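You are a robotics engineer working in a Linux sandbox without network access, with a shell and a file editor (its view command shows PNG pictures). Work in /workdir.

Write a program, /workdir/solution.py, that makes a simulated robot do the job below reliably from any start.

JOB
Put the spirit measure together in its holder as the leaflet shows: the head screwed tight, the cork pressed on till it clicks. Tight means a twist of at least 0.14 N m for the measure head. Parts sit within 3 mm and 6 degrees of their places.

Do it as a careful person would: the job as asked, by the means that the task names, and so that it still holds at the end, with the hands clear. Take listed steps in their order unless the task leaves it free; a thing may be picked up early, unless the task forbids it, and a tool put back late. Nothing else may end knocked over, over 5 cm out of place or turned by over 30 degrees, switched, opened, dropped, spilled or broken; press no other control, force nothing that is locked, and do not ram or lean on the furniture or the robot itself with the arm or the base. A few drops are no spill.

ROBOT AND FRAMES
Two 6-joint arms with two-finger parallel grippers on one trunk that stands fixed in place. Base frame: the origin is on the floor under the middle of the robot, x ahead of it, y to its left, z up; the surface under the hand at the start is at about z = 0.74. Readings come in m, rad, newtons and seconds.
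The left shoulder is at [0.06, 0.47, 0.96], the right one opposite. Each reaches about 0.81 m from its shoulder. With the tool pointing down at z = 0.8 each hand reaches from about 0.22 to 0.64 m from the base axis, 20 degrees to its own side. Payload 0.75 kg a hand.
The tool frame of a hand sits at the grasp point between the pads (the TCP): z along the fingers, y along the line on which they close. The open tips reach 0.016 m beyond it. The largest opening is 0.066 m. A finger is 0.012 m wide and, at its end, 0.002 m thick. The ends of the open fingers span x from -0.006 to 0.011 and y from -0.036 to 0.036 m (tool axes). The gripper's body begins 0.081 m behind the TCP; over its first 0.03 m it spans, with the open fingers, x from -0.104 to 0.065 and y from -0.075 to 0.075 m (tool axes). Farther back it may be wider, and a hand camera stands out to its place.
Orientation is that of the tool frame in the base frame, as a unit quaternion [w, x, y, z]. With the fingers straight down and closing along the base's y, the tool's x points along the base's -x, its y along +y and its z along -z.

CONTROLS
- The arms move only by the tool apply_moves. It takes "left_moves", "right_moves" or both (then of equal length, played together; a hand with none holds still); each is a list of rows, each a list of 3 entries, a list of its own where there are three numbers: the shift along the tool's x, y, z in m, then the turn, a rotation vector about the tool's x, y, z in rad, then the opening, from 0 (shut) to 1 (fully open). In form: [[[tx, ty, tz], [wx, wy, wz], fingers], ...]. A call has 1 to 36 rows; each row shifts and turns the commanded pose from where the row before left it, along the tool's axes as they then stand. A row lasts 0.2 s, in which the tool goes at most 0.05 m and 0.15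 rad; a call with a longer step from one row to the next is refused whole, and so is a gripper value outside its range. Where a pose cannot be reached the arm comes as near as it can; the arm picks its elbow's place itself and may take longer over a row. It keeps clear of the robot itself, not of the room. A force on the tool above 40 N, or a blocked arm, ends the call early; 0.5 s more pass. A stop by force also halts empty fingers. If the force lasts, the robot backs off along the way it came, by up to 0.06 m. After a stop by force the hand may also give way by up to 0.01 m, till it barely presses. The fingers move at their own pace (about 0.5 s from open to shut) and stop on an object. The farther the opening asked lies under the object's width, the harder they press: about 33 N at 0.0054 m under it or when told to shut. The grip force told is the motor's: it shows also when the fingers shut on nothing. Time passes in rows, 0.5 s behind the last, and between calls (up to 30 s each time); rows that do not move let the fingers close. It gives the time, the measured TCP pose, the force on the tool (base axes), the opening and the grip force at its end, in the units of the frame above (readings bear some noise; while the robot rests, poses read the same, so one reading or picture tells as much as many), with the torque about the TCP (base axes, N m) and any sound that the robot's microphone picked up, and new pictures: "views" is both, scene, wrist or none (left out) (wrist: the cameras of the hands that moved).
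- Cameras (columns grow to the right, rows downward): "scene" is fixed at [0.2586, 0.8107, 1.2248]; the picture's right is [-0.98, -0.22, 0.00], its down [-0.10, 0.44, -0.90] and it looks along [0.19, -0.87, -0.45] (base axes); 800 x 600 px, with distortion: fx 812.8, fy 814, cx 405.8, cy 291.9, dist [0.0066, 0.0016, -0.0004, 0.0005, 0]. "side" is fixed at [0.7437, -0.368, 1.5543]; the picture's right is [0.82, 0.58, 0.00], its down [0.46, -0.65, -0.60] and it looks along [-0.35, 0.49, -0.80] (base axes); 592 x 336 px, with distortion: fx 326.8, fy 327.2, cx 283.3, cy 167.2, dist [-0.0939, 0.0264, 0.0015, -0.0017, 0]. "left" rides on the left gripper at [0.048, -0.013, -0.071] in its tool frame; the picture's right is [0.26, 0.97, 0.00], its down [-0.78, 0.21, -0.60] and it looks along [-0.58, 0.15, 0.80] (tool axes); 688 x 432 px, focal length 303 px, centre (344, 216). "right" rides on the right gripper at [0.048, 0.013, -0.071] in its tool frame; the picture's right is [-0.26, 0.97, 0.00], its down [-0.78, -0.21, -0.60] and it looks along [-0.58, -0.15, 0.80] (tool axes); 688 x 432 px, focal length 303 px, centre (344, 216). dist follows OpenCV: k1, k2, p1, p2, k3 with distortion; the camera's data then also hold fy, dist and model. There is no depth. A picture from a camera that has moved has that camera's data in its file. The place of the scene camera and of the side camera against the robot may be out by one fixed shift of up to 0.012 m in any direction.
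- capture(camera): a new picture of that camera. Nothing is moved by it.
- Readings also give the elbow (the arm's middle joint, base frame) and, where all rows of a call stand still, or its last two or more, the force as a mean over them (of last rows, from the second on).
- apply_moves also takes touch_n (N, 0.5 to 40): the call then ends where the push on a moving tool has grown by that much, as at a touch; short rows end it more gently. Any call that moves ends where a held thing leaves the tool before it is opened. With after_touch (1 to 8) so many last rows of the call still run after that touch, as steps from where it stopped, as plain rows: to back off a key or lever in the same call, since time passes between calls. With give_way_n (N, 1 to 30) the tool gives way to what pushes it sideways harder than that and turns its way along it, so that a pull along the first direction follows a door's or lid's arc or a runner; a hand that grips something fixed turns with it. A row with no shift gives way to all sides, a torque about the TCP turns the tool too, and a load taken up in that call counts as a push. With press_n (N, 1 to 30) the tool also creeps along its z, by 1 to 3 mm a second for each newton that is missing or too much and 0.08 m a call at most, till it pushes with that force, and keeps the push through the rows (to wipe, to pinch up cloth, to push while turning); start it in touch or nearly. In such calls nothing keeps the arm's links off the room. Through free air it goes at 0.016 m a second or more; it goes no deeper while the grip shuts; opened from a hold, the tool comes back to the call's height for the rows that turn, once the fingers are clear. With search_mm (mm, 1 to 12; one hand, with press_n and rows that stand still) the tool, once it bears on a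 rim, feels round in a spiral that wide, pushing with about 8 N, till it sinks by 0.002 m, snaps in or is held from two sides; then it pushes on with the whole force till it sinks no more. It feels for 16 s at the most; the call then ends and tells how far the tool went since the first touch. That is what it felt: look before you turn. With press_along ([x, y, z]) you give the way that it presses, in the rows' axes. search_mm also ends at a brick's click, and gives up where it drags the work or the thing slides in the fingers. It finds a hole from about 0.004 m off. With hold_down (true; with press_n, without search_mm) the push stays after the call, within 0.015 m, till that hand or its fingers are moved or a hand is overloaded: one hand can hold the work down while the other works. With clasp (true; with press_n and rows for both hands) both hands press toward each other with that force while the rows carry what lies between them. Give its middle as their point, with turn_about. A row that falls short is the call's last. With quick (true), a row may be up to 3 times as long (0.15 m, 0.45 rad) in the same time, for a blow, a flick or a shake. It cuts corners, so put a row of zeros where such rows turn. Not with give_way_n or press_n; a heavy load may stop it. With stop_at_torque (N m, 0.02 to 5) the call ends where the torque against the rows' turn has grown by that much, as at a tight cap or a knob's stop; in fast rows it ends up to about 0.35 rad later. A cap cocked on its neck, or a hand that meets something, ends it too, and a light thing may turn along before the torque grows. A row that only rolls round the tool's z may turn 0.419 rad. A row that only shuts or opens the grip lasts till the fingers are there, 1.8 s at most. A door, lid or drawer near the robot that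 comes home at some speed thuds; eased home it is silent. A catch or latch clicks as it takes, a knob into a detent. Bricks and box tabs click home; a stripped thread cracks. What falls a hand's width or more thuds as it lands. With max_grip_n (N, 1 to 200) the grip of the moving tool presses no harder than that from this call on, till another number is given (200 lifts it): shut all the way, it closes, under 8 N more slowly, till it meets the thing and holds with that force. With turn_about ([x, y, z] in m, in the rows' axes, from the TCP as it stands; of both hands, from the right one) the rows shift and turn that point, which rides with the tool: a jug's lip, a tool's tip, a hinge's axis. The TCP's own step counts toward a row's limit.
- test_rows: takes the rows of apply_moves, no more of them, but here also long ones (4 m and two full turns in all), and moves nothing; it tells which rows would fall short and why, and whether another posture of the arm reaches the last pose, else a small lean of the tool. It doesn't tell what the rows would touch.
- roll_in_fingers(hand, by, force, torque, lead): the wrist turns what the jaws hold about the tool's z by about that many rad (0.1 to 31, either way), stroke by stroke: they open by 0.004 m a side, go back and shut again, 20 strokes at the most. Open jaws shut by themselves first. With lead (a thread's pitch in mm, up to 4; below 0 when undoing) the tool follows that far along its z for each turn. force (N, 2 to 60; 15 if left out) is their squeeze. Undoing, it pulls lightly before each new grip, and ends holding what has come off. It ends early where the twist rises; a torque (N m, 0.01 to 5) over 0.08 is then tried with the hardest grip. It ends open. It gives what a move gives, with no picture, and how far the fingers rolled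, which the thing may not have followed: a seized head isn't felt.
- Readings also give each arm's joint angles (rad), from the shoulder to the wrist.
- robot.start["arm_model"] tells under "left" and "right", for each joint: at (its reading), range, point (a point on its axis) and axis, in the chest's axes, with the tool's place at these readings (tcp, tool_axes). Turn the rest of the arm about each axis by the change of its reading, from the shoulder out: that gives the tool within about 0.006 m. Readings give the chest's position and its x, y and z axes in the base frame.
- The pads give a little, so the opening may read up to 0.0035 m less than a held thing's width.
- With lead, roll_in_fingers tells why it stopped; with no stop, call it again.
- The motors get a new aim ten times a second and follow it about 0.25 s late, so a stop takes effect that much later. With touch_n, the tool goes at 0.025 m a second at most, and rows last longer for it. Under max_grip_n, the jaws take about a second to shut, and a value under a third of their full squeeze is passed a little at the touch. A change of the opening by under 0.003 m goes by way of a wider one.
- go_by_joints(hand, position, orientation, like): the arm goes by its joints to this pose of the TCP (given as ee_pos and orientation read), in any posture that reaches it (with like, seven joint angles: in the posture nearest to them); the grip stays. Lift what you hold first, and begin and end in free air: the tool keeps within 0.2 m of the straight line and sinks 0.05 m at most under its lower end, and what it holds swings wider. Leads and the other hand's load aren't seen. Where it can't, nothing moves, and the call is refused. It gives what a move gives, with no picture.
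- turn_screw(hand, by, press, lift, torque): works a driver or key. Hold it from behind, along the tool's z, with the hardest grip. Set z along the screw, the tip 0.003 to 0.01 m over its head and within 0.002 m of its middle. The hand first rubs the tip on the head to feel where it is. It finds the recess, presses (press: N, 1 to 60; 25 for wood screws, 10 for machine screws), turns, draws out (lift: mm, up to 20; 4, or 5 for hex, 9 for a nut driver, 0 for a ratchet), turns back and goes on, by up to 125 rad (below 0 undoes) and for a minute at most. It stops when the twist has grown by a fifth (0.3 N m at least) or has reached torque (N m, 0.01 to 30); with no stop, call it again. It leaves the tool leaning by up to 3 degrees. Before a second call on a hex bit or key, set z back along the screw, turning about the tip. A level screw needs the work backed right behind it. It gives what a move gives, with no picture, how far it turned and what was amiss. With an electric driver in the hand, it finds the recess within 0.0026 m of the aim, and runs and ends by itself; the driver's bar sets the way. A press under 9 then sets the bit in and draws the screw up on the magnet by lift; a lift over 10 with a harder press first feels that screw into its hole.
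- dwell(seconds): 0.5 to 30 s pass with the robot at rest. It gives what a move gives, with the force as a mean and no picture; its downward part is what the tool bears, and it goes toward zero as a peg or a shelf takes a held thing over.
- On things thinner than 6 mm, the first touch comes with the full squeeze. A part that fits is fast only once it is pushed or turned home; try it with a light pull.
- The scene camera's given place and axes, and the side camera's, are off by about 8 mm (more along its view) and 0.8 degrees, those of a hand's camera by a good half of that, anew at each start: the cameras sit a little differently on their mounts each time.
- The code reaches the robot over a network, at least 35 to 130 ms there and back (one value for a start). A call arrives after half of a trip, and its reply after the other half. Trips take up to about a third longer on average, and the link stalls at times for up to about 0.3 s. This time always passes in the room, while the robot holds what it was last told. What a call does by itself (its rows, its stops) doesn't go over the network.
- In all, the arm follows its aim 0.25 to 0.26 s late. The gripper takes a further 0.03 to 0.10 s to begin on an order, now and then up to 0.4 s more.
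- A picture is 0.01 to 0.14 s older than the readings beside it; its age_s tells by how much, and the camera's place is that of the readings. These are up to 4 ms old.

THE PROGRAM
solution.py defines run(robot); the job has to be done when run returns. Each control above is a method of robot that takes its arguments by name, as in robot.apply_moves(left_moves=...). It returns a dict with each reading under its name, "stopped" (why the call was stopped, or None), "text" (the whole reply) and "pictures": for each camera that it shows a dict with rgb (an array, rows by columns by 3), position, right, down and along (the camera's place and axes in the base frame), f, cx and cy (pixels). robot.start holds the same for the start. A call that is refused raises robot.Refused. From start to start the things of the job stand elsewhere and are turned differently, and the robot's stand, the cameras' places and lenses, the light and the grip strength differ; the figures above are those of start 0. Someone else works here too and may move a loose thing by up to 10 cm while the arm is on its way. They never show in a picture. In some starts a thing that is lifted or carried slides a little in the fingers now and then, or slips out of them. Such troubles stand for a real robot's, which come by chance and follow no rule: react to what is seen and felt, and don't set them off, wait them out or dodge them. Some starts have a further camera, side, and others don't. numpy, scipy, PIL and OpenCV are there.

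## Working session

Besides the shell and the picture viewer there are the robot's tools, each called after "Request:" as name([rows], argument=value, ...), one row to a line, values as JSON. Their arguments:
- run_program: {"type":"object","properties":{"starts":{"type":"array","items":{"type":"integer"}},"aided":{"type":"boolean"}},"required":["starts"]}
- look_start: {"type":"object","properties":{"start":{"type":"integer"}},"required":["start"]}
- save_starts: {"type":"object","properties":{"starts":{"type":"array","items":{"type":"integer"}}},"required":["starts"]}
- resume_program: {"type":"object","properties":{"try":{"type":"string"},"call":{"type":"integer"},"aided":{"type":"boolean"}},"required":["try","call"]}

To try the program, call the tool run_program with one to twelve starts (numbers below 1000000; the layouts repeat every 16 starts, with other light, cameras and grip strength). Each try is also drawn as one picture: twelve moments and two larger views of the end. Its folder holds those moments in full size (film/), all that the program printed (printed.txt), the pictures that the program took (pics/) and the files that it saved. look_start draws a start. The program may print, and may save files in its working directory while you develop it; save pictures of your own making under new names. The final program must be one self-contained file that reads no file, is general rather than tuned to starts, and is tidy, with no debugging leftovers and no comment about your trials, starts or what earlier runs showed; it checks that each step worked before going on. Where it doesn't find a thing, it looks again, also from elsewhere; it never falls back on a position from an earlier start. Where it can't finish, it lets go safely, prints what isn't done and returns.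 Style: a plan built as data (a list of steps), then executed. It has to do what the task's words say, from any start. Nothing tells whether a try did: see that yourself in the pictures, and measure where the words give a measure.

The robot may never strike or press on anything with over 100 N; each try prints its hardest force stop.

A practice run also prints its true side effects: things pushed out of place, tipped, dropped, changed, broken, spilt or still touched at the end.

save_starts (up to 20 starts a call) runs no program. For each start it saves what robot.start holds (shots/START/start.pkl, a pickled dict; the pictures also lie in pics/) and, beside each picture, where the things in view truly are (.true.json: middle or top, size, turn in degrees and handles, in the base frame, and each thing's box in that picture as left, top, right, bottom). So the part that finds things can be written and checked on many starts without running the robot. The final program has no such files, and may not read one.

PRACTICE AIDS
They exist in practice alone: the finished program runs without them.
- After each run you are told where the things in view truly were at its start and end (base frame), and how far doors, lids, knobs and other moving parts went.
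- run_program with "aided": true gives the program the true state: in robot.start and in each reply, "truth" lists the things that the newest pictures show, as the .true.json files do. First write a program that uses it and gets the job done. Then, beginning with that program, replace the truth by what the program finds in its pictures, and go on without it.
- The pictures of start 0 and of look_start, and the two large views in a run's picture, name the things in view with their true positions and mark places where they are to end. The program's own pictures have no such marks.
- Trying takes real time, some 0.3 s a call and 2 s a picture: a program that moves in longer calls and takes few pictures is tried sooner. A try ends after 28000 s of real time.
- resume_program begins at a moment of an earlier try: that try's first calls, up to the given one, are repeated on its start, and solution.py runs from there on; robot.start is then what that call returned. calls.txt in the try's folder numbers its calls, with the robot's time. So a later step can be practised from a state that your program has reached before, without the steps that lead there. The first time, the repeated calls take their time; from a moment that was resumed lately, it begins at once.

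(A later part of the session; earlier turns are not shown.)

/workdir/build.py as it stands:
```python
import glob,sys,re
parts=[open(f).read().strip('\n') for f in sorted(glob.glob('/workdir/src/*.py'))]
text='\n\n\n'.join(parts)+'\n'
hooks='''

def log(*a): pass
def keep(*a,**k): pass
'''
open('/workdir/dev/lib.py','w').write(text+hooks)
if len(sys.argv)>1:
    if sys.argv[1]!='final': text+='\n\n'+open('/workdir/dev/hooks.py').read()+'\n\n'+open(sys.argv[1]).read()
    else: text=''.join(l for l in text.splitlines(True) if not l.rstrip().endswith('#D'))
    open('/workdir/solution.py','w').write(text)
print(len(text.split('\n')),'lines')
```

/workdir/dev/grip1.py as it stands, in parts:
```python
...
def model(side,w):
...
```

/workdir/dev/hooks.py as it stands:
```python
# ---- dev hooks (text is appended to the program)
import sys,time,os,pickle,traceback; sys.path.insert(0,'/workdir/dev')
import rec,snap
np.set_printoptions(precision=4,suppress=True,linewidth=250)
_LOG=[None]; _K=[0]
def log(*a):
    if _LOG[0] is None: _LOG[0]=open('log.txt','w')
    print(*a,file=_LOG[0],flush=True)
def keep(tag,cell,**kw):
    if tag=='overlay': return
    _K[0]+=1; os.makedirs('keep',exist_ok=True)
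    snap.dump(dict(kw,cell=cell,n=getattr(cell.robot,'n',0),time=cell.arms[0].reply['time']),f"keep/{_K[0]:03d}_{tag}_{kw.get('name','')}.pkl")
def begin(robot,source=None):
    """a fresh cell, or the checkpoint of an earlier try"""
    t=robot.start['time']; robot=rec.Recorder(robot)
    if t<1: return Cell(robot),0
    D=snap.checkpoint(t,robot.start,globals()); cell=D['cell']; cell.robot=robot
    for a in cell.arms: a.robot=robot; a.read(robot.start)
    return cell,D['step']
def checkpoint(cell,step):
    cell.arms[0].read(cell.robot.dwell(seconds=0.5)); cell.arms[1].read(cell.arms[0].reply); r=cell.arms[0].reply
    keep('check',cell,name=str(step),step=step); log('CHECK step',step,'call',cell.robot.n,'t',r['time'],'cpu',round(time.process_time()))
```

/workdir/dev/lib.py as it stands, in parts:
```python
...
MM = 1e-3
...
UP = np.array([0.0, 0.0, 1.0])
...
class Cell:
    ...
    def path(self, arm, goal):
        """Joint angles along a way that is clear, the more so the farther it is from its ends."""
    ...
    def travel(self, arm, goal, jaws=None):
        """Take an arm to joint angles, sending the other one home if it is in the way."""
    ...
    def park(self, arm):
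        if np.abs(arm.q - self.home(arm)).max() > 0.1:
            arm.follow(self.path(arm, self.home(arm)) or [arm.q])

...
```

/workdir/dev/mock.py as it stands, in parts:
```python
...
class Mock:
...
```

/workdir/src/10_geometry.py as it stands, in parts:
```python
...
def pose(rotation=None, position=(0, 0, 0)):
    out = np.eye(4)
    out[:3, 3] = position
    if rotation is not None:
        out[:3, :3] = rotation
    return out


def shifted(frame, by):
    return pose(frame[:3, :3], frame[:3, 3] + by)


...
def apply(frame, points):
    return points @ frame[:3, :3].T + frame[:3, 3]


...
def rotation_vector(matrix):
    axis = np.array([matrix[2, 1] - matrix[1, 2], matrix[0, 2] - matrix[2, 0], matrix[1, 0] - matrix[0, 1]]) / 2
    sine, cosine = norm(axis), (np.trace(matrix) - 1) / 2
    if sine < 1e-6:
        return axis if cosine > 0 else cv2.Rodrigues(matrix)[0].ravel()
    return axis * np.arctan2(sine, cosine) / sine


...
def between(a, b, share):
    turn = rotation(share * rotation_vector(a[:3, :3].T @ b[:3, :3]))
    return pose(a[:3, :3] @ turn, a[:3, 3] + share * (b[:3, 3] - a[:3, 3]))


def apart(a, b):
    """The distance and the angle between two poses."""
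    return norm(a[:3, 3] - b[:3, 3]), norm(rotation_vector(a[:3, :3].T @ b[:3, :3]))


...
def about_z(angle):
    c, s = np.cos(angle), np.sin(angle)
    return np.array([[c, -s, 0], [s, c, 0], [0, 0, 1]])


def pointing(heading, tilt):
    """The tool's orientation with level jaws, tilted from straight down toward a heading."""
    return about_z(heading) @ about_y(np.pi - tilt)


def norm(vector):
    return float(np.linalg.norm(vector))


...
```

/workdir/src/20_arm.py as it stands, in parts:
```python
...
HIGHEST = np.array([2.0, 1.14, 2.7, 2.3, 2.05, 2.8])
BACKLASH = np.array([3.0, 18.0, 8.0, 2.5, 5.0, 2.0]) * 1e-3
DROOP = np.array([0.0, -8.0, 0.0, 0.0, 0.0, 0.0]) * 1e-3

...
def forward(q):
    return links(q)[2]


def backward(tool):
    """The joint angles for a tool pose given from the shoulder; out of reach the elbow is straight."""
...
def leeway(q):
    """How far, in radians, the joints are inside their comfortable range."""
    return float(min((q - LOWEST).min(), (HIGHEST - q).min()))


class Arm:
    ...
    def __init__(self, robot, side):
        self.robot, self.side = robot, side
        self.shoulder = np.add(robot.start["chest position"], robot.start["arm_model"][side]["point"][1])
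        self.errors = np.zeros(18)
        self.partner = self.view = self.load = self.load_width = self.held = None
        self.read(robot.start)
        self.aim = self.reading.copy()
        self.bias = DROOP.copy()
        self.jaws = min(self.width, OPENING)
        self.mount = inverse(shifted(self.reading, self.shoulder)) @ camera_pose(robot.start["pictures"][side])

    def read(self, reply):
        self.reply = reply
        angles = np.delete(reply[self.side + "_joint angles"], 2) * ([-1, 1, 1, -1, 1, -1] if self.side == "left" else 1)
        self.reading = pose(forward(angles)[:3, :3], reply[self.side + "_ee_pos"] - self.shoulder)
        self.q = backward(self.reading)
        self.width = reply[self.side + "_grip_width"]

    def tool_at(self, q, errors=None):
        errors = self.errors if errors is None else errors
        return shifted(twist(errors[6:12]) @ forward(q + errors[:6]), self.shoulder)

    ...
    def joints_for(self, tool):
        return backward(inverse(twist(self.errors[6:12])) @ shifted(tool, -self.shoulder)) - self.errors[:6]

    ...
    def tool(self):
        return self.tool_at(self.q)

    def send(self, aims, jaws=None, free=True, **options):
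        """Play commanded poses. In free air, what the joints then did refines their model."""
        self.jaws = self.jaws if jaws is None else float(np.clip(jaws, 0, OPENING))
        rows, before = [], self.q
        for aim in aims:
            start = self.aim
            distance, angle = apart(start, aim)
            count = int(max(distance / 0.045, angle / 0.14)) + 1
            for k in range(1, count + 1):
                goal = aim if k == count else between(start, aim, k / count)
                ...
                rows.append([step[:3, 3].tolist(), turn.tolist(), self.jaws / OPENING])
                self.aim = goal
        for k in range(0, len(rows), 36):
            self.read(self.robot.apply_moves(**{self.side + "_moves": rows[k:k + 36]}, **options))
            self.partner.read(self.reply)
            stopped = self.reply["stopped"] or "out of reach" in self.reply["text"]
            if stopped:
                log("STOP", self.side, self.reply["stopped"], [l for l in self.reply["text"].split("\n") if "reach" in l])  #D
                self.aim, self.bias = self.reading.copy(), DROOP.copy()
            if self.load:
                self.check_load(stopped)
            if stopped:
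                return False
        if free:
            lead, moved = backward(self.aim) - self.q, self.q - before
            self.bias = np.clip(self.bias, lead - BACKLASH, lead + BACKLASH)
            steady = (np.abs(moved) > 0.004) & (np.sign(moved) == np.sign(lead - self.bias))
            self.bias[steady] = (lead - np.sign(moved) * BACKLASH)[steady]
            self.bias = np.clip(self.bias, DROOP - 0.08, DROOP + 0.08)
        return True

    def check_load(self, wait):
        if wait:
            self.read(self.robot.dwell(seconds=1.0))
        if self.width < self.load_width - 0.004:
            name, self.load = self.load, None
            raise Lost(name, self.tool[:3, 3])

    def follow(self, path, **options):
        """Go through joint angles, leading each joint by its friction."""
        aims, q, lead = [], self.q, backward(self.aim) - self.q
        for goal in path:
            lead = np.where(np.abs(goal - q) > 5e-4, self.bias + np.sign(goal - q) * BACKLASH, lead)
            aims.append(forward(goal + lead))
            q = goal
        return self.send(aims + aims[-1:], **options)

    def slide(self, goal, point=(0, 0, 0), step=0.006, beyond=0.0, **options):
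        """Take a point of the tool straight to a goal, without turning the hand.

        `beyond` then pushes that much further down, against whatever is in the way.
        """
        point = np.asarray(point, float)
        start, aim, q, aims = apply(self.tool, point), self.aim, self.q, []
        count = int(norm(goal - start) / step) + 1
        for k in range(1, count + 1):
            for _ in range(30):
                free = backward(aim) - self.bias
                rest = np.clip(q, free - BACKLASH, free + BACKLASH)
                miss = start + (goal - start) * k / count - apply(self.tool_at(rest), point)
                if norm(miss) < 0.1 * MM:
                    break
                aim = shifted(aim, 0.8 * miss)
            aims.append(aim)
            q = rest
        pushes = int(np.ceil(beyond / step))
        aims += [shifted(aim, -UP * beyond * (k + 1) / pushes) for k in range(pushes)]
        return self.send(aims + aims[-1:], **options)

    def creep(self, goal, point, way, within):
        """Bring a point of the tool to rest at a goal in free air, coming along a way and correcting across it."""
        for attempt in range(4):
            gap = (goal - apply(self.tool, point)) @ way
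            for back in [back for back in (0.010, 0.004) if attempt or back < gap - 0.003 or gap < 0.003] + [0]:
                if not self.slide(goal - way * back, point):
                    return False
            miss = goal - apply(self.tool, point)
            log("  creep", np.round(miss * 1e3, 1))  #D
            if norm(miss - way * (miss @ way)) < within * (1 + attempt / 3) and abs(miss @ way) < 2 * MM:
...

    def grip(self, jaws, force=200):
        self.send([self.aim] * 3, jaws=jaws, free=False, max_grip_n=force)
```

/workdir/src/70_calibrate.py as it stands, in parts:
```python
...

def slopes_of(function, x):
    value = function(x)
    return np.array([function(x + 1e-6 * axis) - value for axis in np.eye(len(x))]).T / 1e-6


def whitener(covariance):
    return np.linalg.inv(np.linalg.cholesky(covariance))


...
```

Request:
run_program(starts=[7])

```text
start 7: the program ran to its end; ended at 213 s after 109 calls; force stops 0; side effects: none; picture: runs/015_start7/film.png
truly, at the start (base frame, m): measure body middle [0.588, 0.241, 0.787], turned -169.0 degrees; measure spring middle [0.615, 0.086, 0.751], turned -48.0 degrees; brass plunger middle [0.502, -0.272, 0.763], turned 57.0 degrees; red seal middle [0.451, -0.167, 0.76], turned -99.0 degrees; clear chamber middle [0.362, 0.137, 0.758], turned -48.0 degrees; measure head middle [0.664, 0.353, 0.765], turned -145.0 degrees; tapered cork middle [0.576, -0.177, 0.752], turned -10.0 degrees; draining board middle [0.461, -0.106, 0.751], turned -99.0 degrees
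truly, at the end (base frame, m): measure body middle [0.588, 0.241, 0.787], turned -169.0 degrees; measure spring middle [0.615, 0.086, 0.751], turned -48.0 degrees; brass plunger middle [0.502, -0.272, 0.763], turned 57.0 degrees; red seal middle [0.451, -0.167, 0.76], turned -99.0 degrees; clear chamber middle [0.362, 0.137, 0.758], turned -48.0 degrees; measure head middle [0.664, 0.353, 0.765], turned -145.0 degrees; tapered cork middle [0.576, -0.177, 0.752], turned -10.0 degrees; draining board middle [0.461, -0.106, 0.751], turned -99.0 degrees; leaflet middle [0.761, -0.006, 0.873], turned -97.0 degrees
```

```bash
cd /workdir; sed -E 's/ +/ /g; s/, /,/g' runs/015_start7/log.txt
```

```text
repeat 4 0 [[0.9,2.3,-3.0],[1.4,1.9,-1.3],[1.1,2.2,-1.7],[1.1,2.0,-2.7],[1.4,1.7,-2.0],[1.4,1.6,-1.7]]
repeat 12 0 [[2.0,-0.2,-1.3],[2.1,-1.2,-0.6],[0.9,-2.0,-1.1],[2.0,-3.1,-0.8],[1.9,-3.5,-0.8],[2.8,-4.2,0.4]]
repeat 12 4 [[2.3,-5.5,0.1],[2.9,-6.2,-0.3],[2.7,-6.5,-2.1],[3.5,-7.9,-0.7],[1.7,-8.7,-1.7],[3.2,-9.7,-1.3]]
repeat 30 0 [[3.0,-9.8,-0.8],[3.5,-11.7,-0.7],[3.8,-11.9,0.5],[3.2,-13.0,-1.3],[3.0,-14.0,-0.8],[3.1,-14.6,-1.4]]
touch [[4.3,-15.7,-1.3],[3.6,-15.7,-2.0],[4.2,-16.6,0.5],[3.9,-17.4,-0.2],[4.2,-19.0,1.1]]
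down 0.5 [[5.3,-20.2,-0.8],[5.2,-20.1,-0.7],[4.9,-19.9,-1.5],[4.7,-19.9,-1.3],[4.1,-19.4,-2.2],[4.3,-19.7,-1.7],[4.2,-19.6,-1.5],[4.1,-19.6,-1.2],[4.3,-19.8,-0.7],[4.6,-20.2,-0.5],[4.3,-19.9,-1.0],[3.8,-19.7,-1.5],[3.7,-19.6,-1.3],[3.7,-19.6,-1.1],[3.4,-19.3,-1.9]]
down 1.5 [[3.8,-21.3,-1.8],[3.9,-21.5,-0.4],[4.1,-21.8,0.3],[4.3,-21.8,-0.2],[2.9,-20.8,-1.6],[2.7,-20.6,-1.6],[2.8,-20.8,-0.6],[2.9,-20.7,0.0],[2.4,-20.4,-0.5],[2.8,-21.0,-0.7],[2.8,-21.0,0.3],[2.8,-20.8,0.9],[2.7,-20.4,-0.8]]
side [[3.9,-22.8,-0.7],[2.8,-22.1,-2.7],[2.5,-22.3,-3.0],[2.2,-22.4,-3.2],[2.2,-22.6,-3.3],[1.9,-22.8,-3.5],[2.3,-22.4,-3.7],[2.1,-22.6,-3.8],[1.9,-22.6,-4.0],[1.6,-22.8,-4.2],[2.0,-22.3,-4.4],[1.8,-22.5,-4.5],[1.5,-22.8,-4.6],[1.9,-22.1,-4.6],[1.6,-22.4,-4.8],[1.4,-22.6,-4.9],[1.3,-22.6,-5.0],[1.2,-22.9,-5.3],[1.6,-22.0,-5.5],[1.3,-22.2,-5.6],[1.1,-22.3,-5.8],[1.0,-22.4,-5.9],[1.5,-21.9,-6.0],[1.3,-22.1,-6.1],[1.0,-22.4,-6.2]]
still [[2.4,-22.3,-2.3],[2.4,-22.2,-2.6],[2.3,-22.2,-2.9],[2.2,-22.1,-3.2],[2.1,-22.1,-3.4],[2.0,-22.0,-3.6],[2.1,-22.2,-3.9]]
gbj 207.5 [ -2.3 -0.3 -23.5] [ 3.2 -44.9 5.9 -1. -12.5 -4. ]
gbj 209.2 [-5. 3.2 -8.7] [ 2.1 -3.7 -14.8 -3. -10. 2.3]
gbj 211.0 [-3.8 4.3 -8.3] [ -1.2 -4.1 -12.3 -1.6 -13. 2.3]
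gbj 212.8 [-3.6 4.1 -8.4] [ -1.2 -4.3 -13.1 -1.6 -10.1 2.3]
time: 212.8
left_ee_pos: [0.4686,0.1149,0.9404]
left_orientation: [0.243,0.331,0.907,-0.097]
left_contact_force: [-5.1,4.5,0.6]
left_moment: [0.13,0.17,-0.02]
left_grip_width: 0.0659
left_grip_force: 0.1
left_joint angles: [0.712,0.356,0.0,1.581,0.016,0.675,0.002]
left_elbow: [0.1811,
```

```bash
cd /workdir; python - <<'EOF'
s=open('src/20_arm.py').read()
s=s.replace("BACKLASH = np.array([3.0, 18.0, 8.0, 2.5, 5.0, 2.0]) * 1e-3\nDROOP = np.array([0.0, -8.0, 0.0, 0.0, 0.0, 0.0]) * 1e-3",
"""BACKLASH = np.array([3.0, 19.0, 8.5, 3.0, 5.0, 3.0]) * 1e-3
JITTER = np.array([0.4, 0.4, 0.8, 0.8, 0.8, 0.8]) * 1e-3
DROOP = np.array([0.0, -15.0, -2.0, 0.0, -5.0, 0.0]) * 1e-3
JOINT_SETS = np.array([[bool(code >> joint & 1) for joint in range(6)] for code in range(64)])""")
s=s.replace("        self.bias = DROOP.copy()\n","")
s=s.replace('''In free air, what the joints then did refines their model."""''','''In free air, what the joints then did tells where the command truly is."""''')
s=s.replace("self.aim, self.bias = self.reading.copy(), DROOP.copy()","self.aim = self.reading.copy()")
a=s.index("        if free:\n"); b=s.index("    def check_load")
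s=s[:a]+'''        if free:
            lead, moved = self.lead, self.q - before
            trust = np.clip(moved * np.sign(lead) / 0.02, 0, 1)
            lead = np.clip(lead + trust * (np.sign(lead) * BACKLASH - lead), -BACKLASH, BACKLASH)
            self.aim = forward(self.q + DROOP + lead)
        return True

'''+s[b:]
s=s.replace('''        return self.tool_at(self.q)
''','''        return self.tool_at(self.q)

    @property
    def lead(self):
        """How far each joint's command is ahead of it; the joint sticks until that exceeds its backlash."""
        return backward(self.aim) - DROOP - self.q
''')
a=s.index("    def follow"); b=s.index("    def grip")
s=s[:a]+'''    def follow(self, path, **options):
        """Go through joint angles, leading each joint by its friction."""
        aims, q, lead = [], self.q, self.lead
        for goal in path:
            lead = np.where(np.abs(goal - q) > 5e-4, np.sign(goal - q) * BACKLASH, lead)
            aims.append(forward(goal + DROOP + lead))
            q = goal
        return self.send(aims + aims[-1:], **options)

    def trace(self, tools, point=(0, 0, 0), **options):
        """Go through nearby tool poses, most exactly at one point of the tool.

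        A joint that turns back does so only roughly, so each step is left to the joints that will do it best.
        """
        command, aims, point = self.q + self.lead, [], np.asarray(point, float)
        q = np.clip(self.q, command - BACKLASH, command + BACKLASH)
        for goal in tools:
            def miss(angles):
                tool = self.tool_at(angles)
                return np.r_[apply(tool, point) - apply(goal, point), 0.04 * rotation_vector(tool[:3, :3] @ goal[:3, :3].T)]

            slopes = slopes_of(miss, q)
            changes = -np.linalg.pinv(slopes * JOINT_SETS[:, None], 1e-6) @ miss(q) * JOINT_SETS
            doubt = (JITTER + 0.25 * np.abs(q + np.sign(changes) * BACKLASH - command)) * JOINT_SETS
            costs = ((miss(q) + changes @ slopes.T) ** 2).sum(1) + doubt ** 2 @ (slopes ** 2).sum(0)
            change = changes[costs.argmin()]
            q = q + change
            command = np.where(change != 0, q + np.sign(change) * BACKLASH, command)
            aims.append(forward(command + DROOP))
        return self.send(aims, **options)

    def slide(self, goal, point=(0, 0, 0), step=0.008, **options):
        """Go straight to a tool pose."""
        distance, angle = apart(self.tool, goal)
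        count = int(max(distance / step, angle / 0.05)) + 1
        return self.trace([between(self.tool, goal, (k + 1) / count) for k in range(count)], point, **options)

    def creep(self, goal, point, way, within):
        """Come to rest at a tool pose in free air, along a way in ever shorter steps, correcting across it."""
        for attempt in range(12):
            miss = apply(goal, point) - apply(self.tool, point)
            gap = miss @ way
            log("  creep", round(gap * 1e3, 1), np.round((miss - way * gap) * 1e3, 1))  #D
            if abs(gap) < 1.3 * MM and norm(miss - way * gap) < within * (1 + attempt / 12):
                return True
            short = max(gap, 0) * (0.3 if gap > 0.01 else 0.5) if gap > -1.3 * MM else 0
            if not self.slide(shifted(goal, -way * (short if abs(gap) > 1.3 * MM else min(gap, 0.7 * gap))), point,
                              max(0.001, abs(gap) / 5)):
                break
        return False

'''+s[b:]
open('src/20_arm.py','w').write(s)
s=open('src/70_calibrate.py').read()
a=s.index("def slopes_of"); b=s.index("def whitener")
fn=s[a:b]; s=s[:a]+s[b:]
open('src/70_calibrate.py','w').write(s)
open('src/10_geometry.py','a').write('\n\n'+fn.rstrip()+'\n')
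EOF
cat > dev/tail3.py <<'EOF'
def run(robot):
    cell,_=begin(robot); robot=cell.robot; rng=np.random.default_rng(robot.start['left_ee_pos'][0].__hash__()%1000)
    for arm in cell.arms:
      cell.park(arm.partner); s=np.sign(arm.shoulder[1])
      for k in range(8):
        while True:
            T=pose(pointing(s*rng.uniform(-1.2,-.2),rng.uniform(.2,.9)),(rng.uniform(.42,.56),s*rng.uniform(0,.15),.90))
            if min(leeway(arm.joints_for(shifted(T,UP*h))) for h in (0,.04))>.05: break
        cell.travel(arm,arm.joints_for(shifted(T,UP*.03))); pt=np.array([0,0,.02]); way=-UP if k%2 else T[:3,2]
        log('goal',k,arm.side,np.round((arm.tool-T)[:3,3]*1e3,1)); n=robot.n
        ok=arm.creep(T,pt,way,.5*MM); log('result',ok,robot.n-n,round(apart(arm.tool,T)[1],3))
        if k%2:
            E=[]
            for d in (3,6,9):
                arm.slide(shifted(T,-UP*d*MM),pt,step=.001,free=False); E.append(((apply(arm.tool,pt)-apply(T,pt))*1e3+[0,0,d]).round(1).tolist())
            log('down',E); E=[]; B=shifted(T,-UP*9*MM)
            for a in np.arange(8)*np.pi/2:
                arm.trace([shifted(B,about_z(a+b)[:,0]*1.5*MM) for b in (-.8,0)],pt,free=False); E.append(((apply(arm.tool,pt)-apply(B,pt))*1e3).round(1).tolist())
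            log('ring',E)
EOF
python build.py dev/tail3.py; cd /tmp/m && python - <<'EOF'
import sys; sys.path[:0]=['/workdir/dev','/workdir']
import mock, solution as S
m=mock.Mock(7); S.run(m); print(m.calls)
EOF
head -22 log.txt
```

```text
1577 lines
211
goal 0 left [ 0.   0.4 34.1]
  creep 31.0 [-12.4   3.8  -6. ]
  creep 9.2 [-0.6  0.5 -0.4]
  creep 4.5 [-0.2  0.  -0.1]
  creep 2.4 [-0.2  0.2 -0.1]
  creep 1.3 [-0.3  0.2 -0.2]
result True 4 0.042
goal 1 left [ 0.7 -0.3 26.1]
  creep 26.1 [-0.7  0.2  0. ]
  creep 7.7 [ 0.4 -0.4  0. ]
  creep 3.9 [ 0.1 -0.   0. ]
  creep 1.9 [ 0.2 -0.   0. ]
  creep 1.0 [0.2 0.  0. ]
result True 4 0.015
down [[-0.3, 0.0, 0.1], [-0.4, 0.1, -0.2], [-0.5, 0.0, -0.1]]
ring [[1.0, 0.0, -0.2], [-0.4, 1.4, -0.0], [-1.8, -0.3, -0.0], [-0.5, -1.6, 0.5], [1.1, -0.4, -0.2], [0.2, 0.7, 0.6], [-1.7, -0.1, 0.3], [-0.7, -1.5, -0.3]]
goal 2 left [-0.9 -0.8 34. ]
  creep 33.3 [-6.1  3.7 -1.6]
  creep 10.1 [-0.  -0.1  0. ]
  creep 3.1 [-0.2  0.  -0. ]
  creep 1.7 [-0.3  0.2 -0.1]
  creep 1.0 [ 0.   0.1 -0. ]
```

```bash
cd /workdir; python - <<'EOF'
s=open('src/20_arm.py').read()
s=s.replace("""command + BACKLASH)
        for goal in tools:""","""command + BACKLASH)
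        caution = 1 / (1 + (apart(self.tool_at(q), tools[-1])[0] / 0.006) ** 2)
        for goal in tools:""")
s=s.replace("doubt = (JITTER + 0.25 *","doubt = caution * (JITTER + 0.25 *")
open('src/20_arm.py','w').write(s)
EOF
python build.py dev/tail3.py; cd /tmp/m && python - <<'EOF'
import sys; sys.path[:0]=['/workdir/dev','/workdir']
import mock, solution as S
m=mock.Mock(7); S.run(m); print(m.calls)
EOF
grep result log.txt | tr '\n' ' '
```

```text
1578 lines
170
result True 4 0.007 result True 4 0.016 result True 4 0.002 result True 4 0.002 result True 4 0.037 result True 4 0.002 result True 4 0.01 result True 4 0.003 result True 4 0.001 result True 4 0.006 result True 4 0.006 result True 4 0.007 result True 4 0.008 result True 4 0.003 result True 4 0.01 result True 4 0.005 
```

Request:
run_program(starts=[7,2])

```text
start 7: the program ran to its end; ended at 280 s after 221 calls; force stops 0; side effects: none; picture: runs/016_start7/film.png
truly, at the start (base frame, m): measure body middle [0.588, 0.241, 0.787], turned -169.0 degrees; measure spring middle [0.615, 0.086, 0.751], turned -48.0 degrees; brass plunger middle [0.502, -0.272, 0.763], turned 57.0 degrees; red seal middle [0.451, -0.167, 0.76], turned -99.0 degrees; clear chamber middle [0.362, 0.137, 0.758], turned -48.0 degrees; measure head middle [0.664, 0.353, 0.765], turned -145.0 degrees; tapered cork middle [0.576, -0.177, 0.752], turned -10.0 degrees; draining board middle [0.461, -0.106, 0.751], turned -99.0 degrees
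truly, at the end (base frame, m): measure body middle [0.588, 0.241, 0.787], turned -169.0 degrees; measure spring middle [0.615, 0.086, 0.751], turned -48.0 degrees; brass plunger middle [0.502, -0.272, 0.763], turned 57.0 degrees; red seal middle [0.451, -0.167, 0.76], turned -99.0 degrees; clear chamber middle [0.362, 0.137, 0.758], turned -48.0 degrees; measure head middle [0.664, 0.353, 0.765], turned -145.0 degrees; tapered cork middle [0.576, -0.177, 0.752], turned -10.0 degrees; draining board middle [0.461, -0.106, 0.751], turned -99.0 degrees; leaflet middle [0.761, -0.006, 0.873], turned -97.0 degrees

start 2: the program ran to its end; ended at 258 s after 215 calls; force stops 0; side effects: none; picture: runs/016_start2/film.png
truly, at the start (base frame, m): measure body middle [0.568, 0.023, 0.787], turned 73.0 degrees; measure spring middle [0.504, -0.106, 0.751], turned -142.0 degrees; brass plunger middle [0.527, -0.163, 0.763], turned 119.0 degrees; red seal middle [0.49, -0.378, 0.76], turned -102.0 degrees; clear chamber middle [0.444, 0.097, 0.758], turned -155.0 degrees; measure head middle [0.523, 0.163, 0.765], turned -102.0 degrees; tapered cork middle [0.376, 0.043, 0.752], turned 144.0 degrees; draining board middle [0.503, -0.317, 0.751], turned -102.0 degrees
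truly, at the end (base frame, m): measure body middle [0.568, 0.023, 0.787], turned 73.0 degrees; measure spring middle [0.504, -0.106, 0.751], turned -142.0 degrees; brass plunger middle [0.527, -0.163, 0.763], turned 119.0 degrees; red seal middle [0.49, -0.378, 0.76], turned -102.0 degrees; clear chamber middle [0.444, 0.097, 0.758], turned -155.0 degrees; measure head middle [0.523, 0.163, 0.765], turned -102.0 degrees; tapered cork middle [0.376, 0.043, 0.752], turned 144.0 degrees; draining board middle [0.503, -0.317, 0.751], turned -102.0 degrees; leaflet middle [0.75, -0.041, 0.873], turned -93.0 degrees
```

```bash
cd /workdir; for s in 7 2; do grep -h result runs/016_start$s/log.txt | cut -d' ' -f2- | tr '\n' '|'; echo; grep -h 'down\|ring' runs/016_start$s/log.txt | sed -E 's/, /,/g'; done;  sed -E 's/ +/ /g; s/, /,/g; s/\[ /[/; s/ creep//' runs/016_start7/log.txt | grep -v 'down\|ring' | head -60 | tr '\n' ';'
```

```text
True 4 0.012|True 3 0.007|True 10 0.016|True 3 0.007|False 12 0.019|True 4 0.004|True 8 0.013|True 9 0.021|True 4 0.008|False 12 0.008|False 12 0.024|False 12 0.029|True 4 0.024|True 5 0.014|True 7 0.029|True 6 0.006|
down [[-0.9,0.7,-2.1],[-0.9,0.7,-1.3],[-0.0,-0.6,0.7]]
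ring [[1.0,0.5,-2.5],[0.6,-0.7,1.8],[-2.5,-0.4,-1.2],[-0.4,-1.6,-0.9],[2.1,0.0,-0.6],[1.0,1.0,-0.7],[-0.4,-0.6,2.3],[0.4,-2.6,-0.6]]
down [[-0.6,0.7,0.1],[1.2,-0.8,3.2],[1.1,-1.6,3.9]]
ring [[1.7,-0.8,0.1],[-0.8,2.4,-3.3],[-0.9,-0.5,1.9],[0.1,-1.6,0.9],[1.7,-0.4,-1.7],[1.9,-0.6,5.1],[-0.1,-1.7,4.3],[1.1,-1.8,3.1]]
down [[-0.0,-1.3,-0.5],[0.9,-0.1,-0.8],[2.4,-0.8,0.3]]
ring [[1.5,0.1,-1.4],[1.9,0.7,0.7],[0.2,-0.0,2.1],[0.7,-1.6,-1.2],[3.6,-0.0,-0.7],[2.9,-0.8,2.7],[-0.4,-0.3,2.0],[1.7,-2.7,1.7]]
down [[1.0,0.3,1.3],[-1.3,-0.1,-1.6],[0.7,-1.1,1.2]]
ring [[2.0,-1.6,-0.2],[0.4,1.1,-0.7],[-0.7,-0.4,-0.0],[-0.2,-3.3,0.8],[1.4,-0.6,-0.6],[0.9,1.3,-0.3],[-0.7,-0.2,-0.6],[0.7,-0.9,-0.1]]
down [[-0.3,-0.7,0.8],[2.7,2.1,3.7],[-2.0,-2.6,-2.5]]
ring [[2.7,2.0,1.6],[0.7,1.6,1.1],[-1.7,-0.2,-0.8],[0.1,-0.6,-0.7],[0.9,-0.6,-0.6],[0.7,2.8,0.4],[-0.9,0.5,-0.8],[-0.4,-0.7,-1.3]]
down [[-0.7,-1.3,-2.7],[-1.0,0.5,0.1],[-0.6,-0.6,-0.8]]
ring [[-0.4,-0.9,-1.6],[0.1,1.3,-0.7],[-2.1,0.4,-1.4],[0.7,-2.4,-1.4],[1.2,-1.1,-1.3],[-0.8,0.6,-1.6],[-2.6,0.8,-2.8],[-0.0,-1.2,1.0]]
down [[-0.6,-0.1,-1.6],[-0.2,0.1,1.5],[0.3,2.3,3.6]]
ring [[0.8,0.9,-0.7],[-1.0,2.3,-1.2],[-2.7,-0.8,-3.4],[-1.0,0.4,-0.2],[2.2,1.8,4.1],[0.7,2.8,2.5],[-1.3,1.3,-0.5],[-0.1,-1.8,-0.5]]
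down [[0.3,-1.0,-0.8],[-0.4,-1.4,-0.0],[-0.2,-0.6,0.3]]
ring [[2.1,-0.3,2.1],[1.1,2.0,0.6],[-0.3,0.5,0.3],[1.7,0.2,1.6],[0.9,-0.4,-1.4],[0.5,1.6,-0.5],[-0.9,-0.8,-2.6],[1.2,-2.2,-0.9]]
True 8 0.015|True 6 0.03|True 5 0.01|True 6 0.016|True 7 0.008|True 5 0.006|True 10 0.008|True 11 0.014|True 7 0.006|True 9 0.011|True 4 0.015|True 5 0.018|True 7 0.016|True 2 0.006|True 7 0.008|True 10 0.015|
down [[1.1,-0.7,1.0],[2.6,-1.3,3.8],[1.5,-2.1,1.2]]
ring [[1.5,-1.0,0.1],[0.4,0.6,-0.6],[-1.7,-0.4,-1.4],[0.7,-2.3,0.4],[2.2,-0.7,-0.6],[0.4,0.3,-0.8],[-1.0,-0.5,-1.2],[0.2,-2.6,-0.0]]
down [[-1.0,0.6,-0.5],[-0.1,-1.3,1.9],[1.2,0.6,1.0]]
ring [[2.5,-0.4,0.9],[0.1,2.5,-0.5],[-1.4,-0.4,-0.1],[0.2,-1.6,1.3],[2.6,-0.0,-0.3],[0.3,2.4,-1.6],[-0.9,-0.4,-0.3],[-1.0,-0.4,-0.4]]
down [[0.1,-0.8,-1.0],[0.7,-1.0,0.8],[-0.4,0.4,-1.0]]
ring [[2.9,-1.1,-1.7],[1.8,-0.5,2.3],[-1.0,0.5,-0.6],[0.6,-1.6,0.3],[2.6,-1.1,0.5],[1.2,1.6,-0.5],[-0.7,-0.5,-0.5],[0.4,-3.2,0.3]]
down [[0.6,-2.2,2.1],[-1.7,-1.4,1.1],[-1.0,-2.4,3.0]]
ring [[0.6,-2.0,-0.4],[0.0,-0.2,-0.3],[-2.0,-0.5,-1.2],[-2.3,-3.0,0.4],[1.9,-1.2,-1.5],[0.5,0.3,-0.7],[-1.0,-0.1,1.5],[0.5,-2.8,0.9]]
down [[-0.1,-0.2,-1.1],[-0.2,-0.6,-0.8],[-0.8,-0.3,-0.7]]
ring [[0.7,-0.1,-1.3],[-0.4,0.8,-1.5],[-1.5,2.1,-1.3],[-0.1,0.1,0.2],[1.2,2.5,1.5],[-1.3,1.9,-0.5],[-1.7,1.9,-0.8],[0.7,-1.9,-1.4]]
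down [[-0.0,-0.0,-0.7],[0.6,0.8,1.7],[0.1,0.0,-0.2]]
ring [[1.0,-0.8,-2.6],[-0.3,1.7,0.5],[-1.9,-0.3,-1.0],[-0.4,-1.4,0.3],[1.3,0.5,0.2],[1.6,0.8,-0.2],[-0.9,-0.4,0.0],[-1.3,-1.2,-0.5]]
down [[-0.2,0.0,0.8],[0.2,0.3,0.9],[0.5,0.6,2.4]]
ring [[1.6,0.6,0.5],[0.1,1.7,0.2],[-0.7,0.6,-0.6],[-0.3,-2.2,-1.7],[3.8,-0.5,0.9],[1.4,1.0,0.3],[-0.0,0.1,-1.2],[0.2,-1.8,-1.8]]
down [[1.0,-0.6,0.4],[1.5,-1.9,0.0],[-0.8,-1.1,-1.1]]
ring [[0.7,-1.6,-1.5],[-0.3,-0.8,-2.4],[-1.2,-1.1,-0.7],[-1.5,-1.8,-2.5],[0.9,-1.8,-1.9],[-0.0,-0.7,-2.1],[-1.6,-1.5,-2.3],[-1.5,-2.3,-1.7]]
goal 0 left [2.7 2.9 22.1]; 19.4 [-10.5 -0.6 -4.5]; 4.4 [0.6 -0.5 0.3]; 3.2 [0.3 1.5 -0.1]; 0.3 [1.3 -1. 0.7]; -0.8 [0.3 0.5 0.1];result True 4 0.012;goal 1 left [0.2 1.4 29.1]; 29.1 [-0.2 -1.6 0. ]; 12.0 [0.4 1.5 0. ]; 2.0 [-0.1 -0.2 0. ]; -0.0 [0.2 -0.3 0. ];result True 3 0.007;goal 2 left [-1.2 -0.5 28.2]; 27.7 [-4.6 2.8 -1.2]; 7.9 [-1. -0.5 -0.2]; 5.7 [-0.3 0.6 -0.1]; 2.8 [-0.5 -0.7 -0. ]; -0.3 [2. 0.4 0.4]; -2.4 [0.9 0.3 0.2]; 1.3 [-2.1 1.2 -0.5]; 2.4 [-0.4 -0.3 -0.1]; 2.9 [-0.4 0.6 -0.1]; 2.6 [-0. 1.1 -0.1]; 0.9 [0.1 0.3 -0. ];result True 10 0.016;goal 3 left [-2.1 1.7 26.8]; 26.7 [2.2 -1.9 0. ]; 7.5 [-0.5 0.5 0. ]; 1.7 [-0.6 0.3 0. ]; -0.8 [0.4 -0.2 0. ];result True 3 0.007;goal 4 left [1.6 -0.6 30.7]; 25.7 [-13. 6.5 -8.4]; 10.8 [-0.5 -0.6 -0.1]; -0.3 [3.4 -2.8 2.5]; -0.5 [1. 1.1 0.2]; -0.7 [0.1 1.4 -0.3]; -0.9 [0.1 -0.8 0.3]; -0.9 [0.1 -1. 0.3]; -0.5 [-0.8 1. -0.7]; -0.8 [-0.2 1.4 -0.5]; -1.1 [0.8 -0.6 0.6]; -1.6 [0.1 -1.3 0.4]; -1.1 [0.5 -1. 0.5];result False 12 0.019;goal 5 left [-0.1 -0.2 28.3]; 28.3 [0.1 0.3 0. ]; 10.0 [1.4 0.2 0. ]; 4.6 [0.1 -0.2 0. ]; -0.1 [0.2 -1. 0. ]; -0.0 [0. -0.2 0. ];result True 4 0.004;goal 6 left [2.4 -1.1 28.1]; 21.2 [-8.6 12.2 -11.1]; 7.6 [-0.3 2. -1.4]; 3.9 [0. 0.4 -0.3]; 1.8 [0.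 -0.3 0.2]; 1.3 [0.5 -0.8 0.7]; 0.3 [-0.9 1. -0.9];
```

```bash
cd /workdir; ls; wc -l src/*.py dev/*.py; cat build.py
```

```text
build.py
dev
pics
runs
shots
solution.py
src
start0
    31 src/00_head.py
    83 src/10_geometry.py
   183 src/20_arm.py
   240 src/30_vision.py
   115 src/40_shapes.py
   136 src/50_cell.py
   143 src/60_find.py
   152 src/70_calibrate.py
    89 src/75_survey.py
    98 src/80_plan.py
   131 src/82_watch.py
    97 src/85_actions.py
    10 src/95_job.py
    41 dev/arm0.py
    71 dev/ba.py
    45 dev/ba2.py
    34 dev/base.py
    43 dev/dv.py
    62 dev/exp1.py
    15 dev/fing1.py
    33 dev/fing2.py
    19 dev/fric.py
    26 dev/grip1.py
    26 dev/hold1.py
    15 dev/hold2.py
    22 dev/hooks.py
    27 dev/ident.py
    22 dev/j1.py
    43 dev/j2.py
     9 dev/j3.py
    14 dev/j4.py
     7 dev/j5.py
    14 dev/j6.py
    18 dev/j7.py
     6 dev/kf.py
    34 dev/kin.py
    32 dev/kinfit.py
    21 dev/kinfit2.py
  1536 dev/lib.py
    20 dev/mock.py
    16 dev/mont.py
    27 dev/parts1.py
    29 dev/parts2.py
    12 dev/plat.py
    12 dev/plot.py
    51 dev/rec.py
    24 dev/rect.py
    30 dev/regauge.py
    35 dev/snap.py
    15 dev/snaps.py
    15 dev/t1.py
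    12 dev/t2.py
    20 dev/t3.py
    17 dev/t4.py
    16 dev/t5.py
    23 dev/t6.py
    10 dev/t7.py
    13 dev/t8.py
    30 dev/t9.py
    23 dev/tail1.py
    14 dev/tail2.py
    19 dev/tail3.py
   112 dev/vis0.py
    26 dev/vote.py
  4364 total
import glob,sys,re
parts=[open(f).read().strip('\n') for f in sorted(glob.glob('/workdir/src/*.py'))]
text='\n\n\n'.join(parts)+'\n'
hooks='''

def log(*a): pass
def keep(*a,**k): pass
'''
open('/workdir/dev/lib.py','w').write(text+hooks)
if len(sys.argv)>1:
    if sys.argv[1]!='final': text+='\n\n'+open('/workdir/dev/hooks.py').read()+'\n\n'+open(sys.argv[1]).read()
    else: text=''.join(l for l in text.splitlines(True) if not l.rstrip().endswith('#D'))
    open('/workdir/solution.py','w').write(text)
print(len(text.split('\n')),'lines')
```

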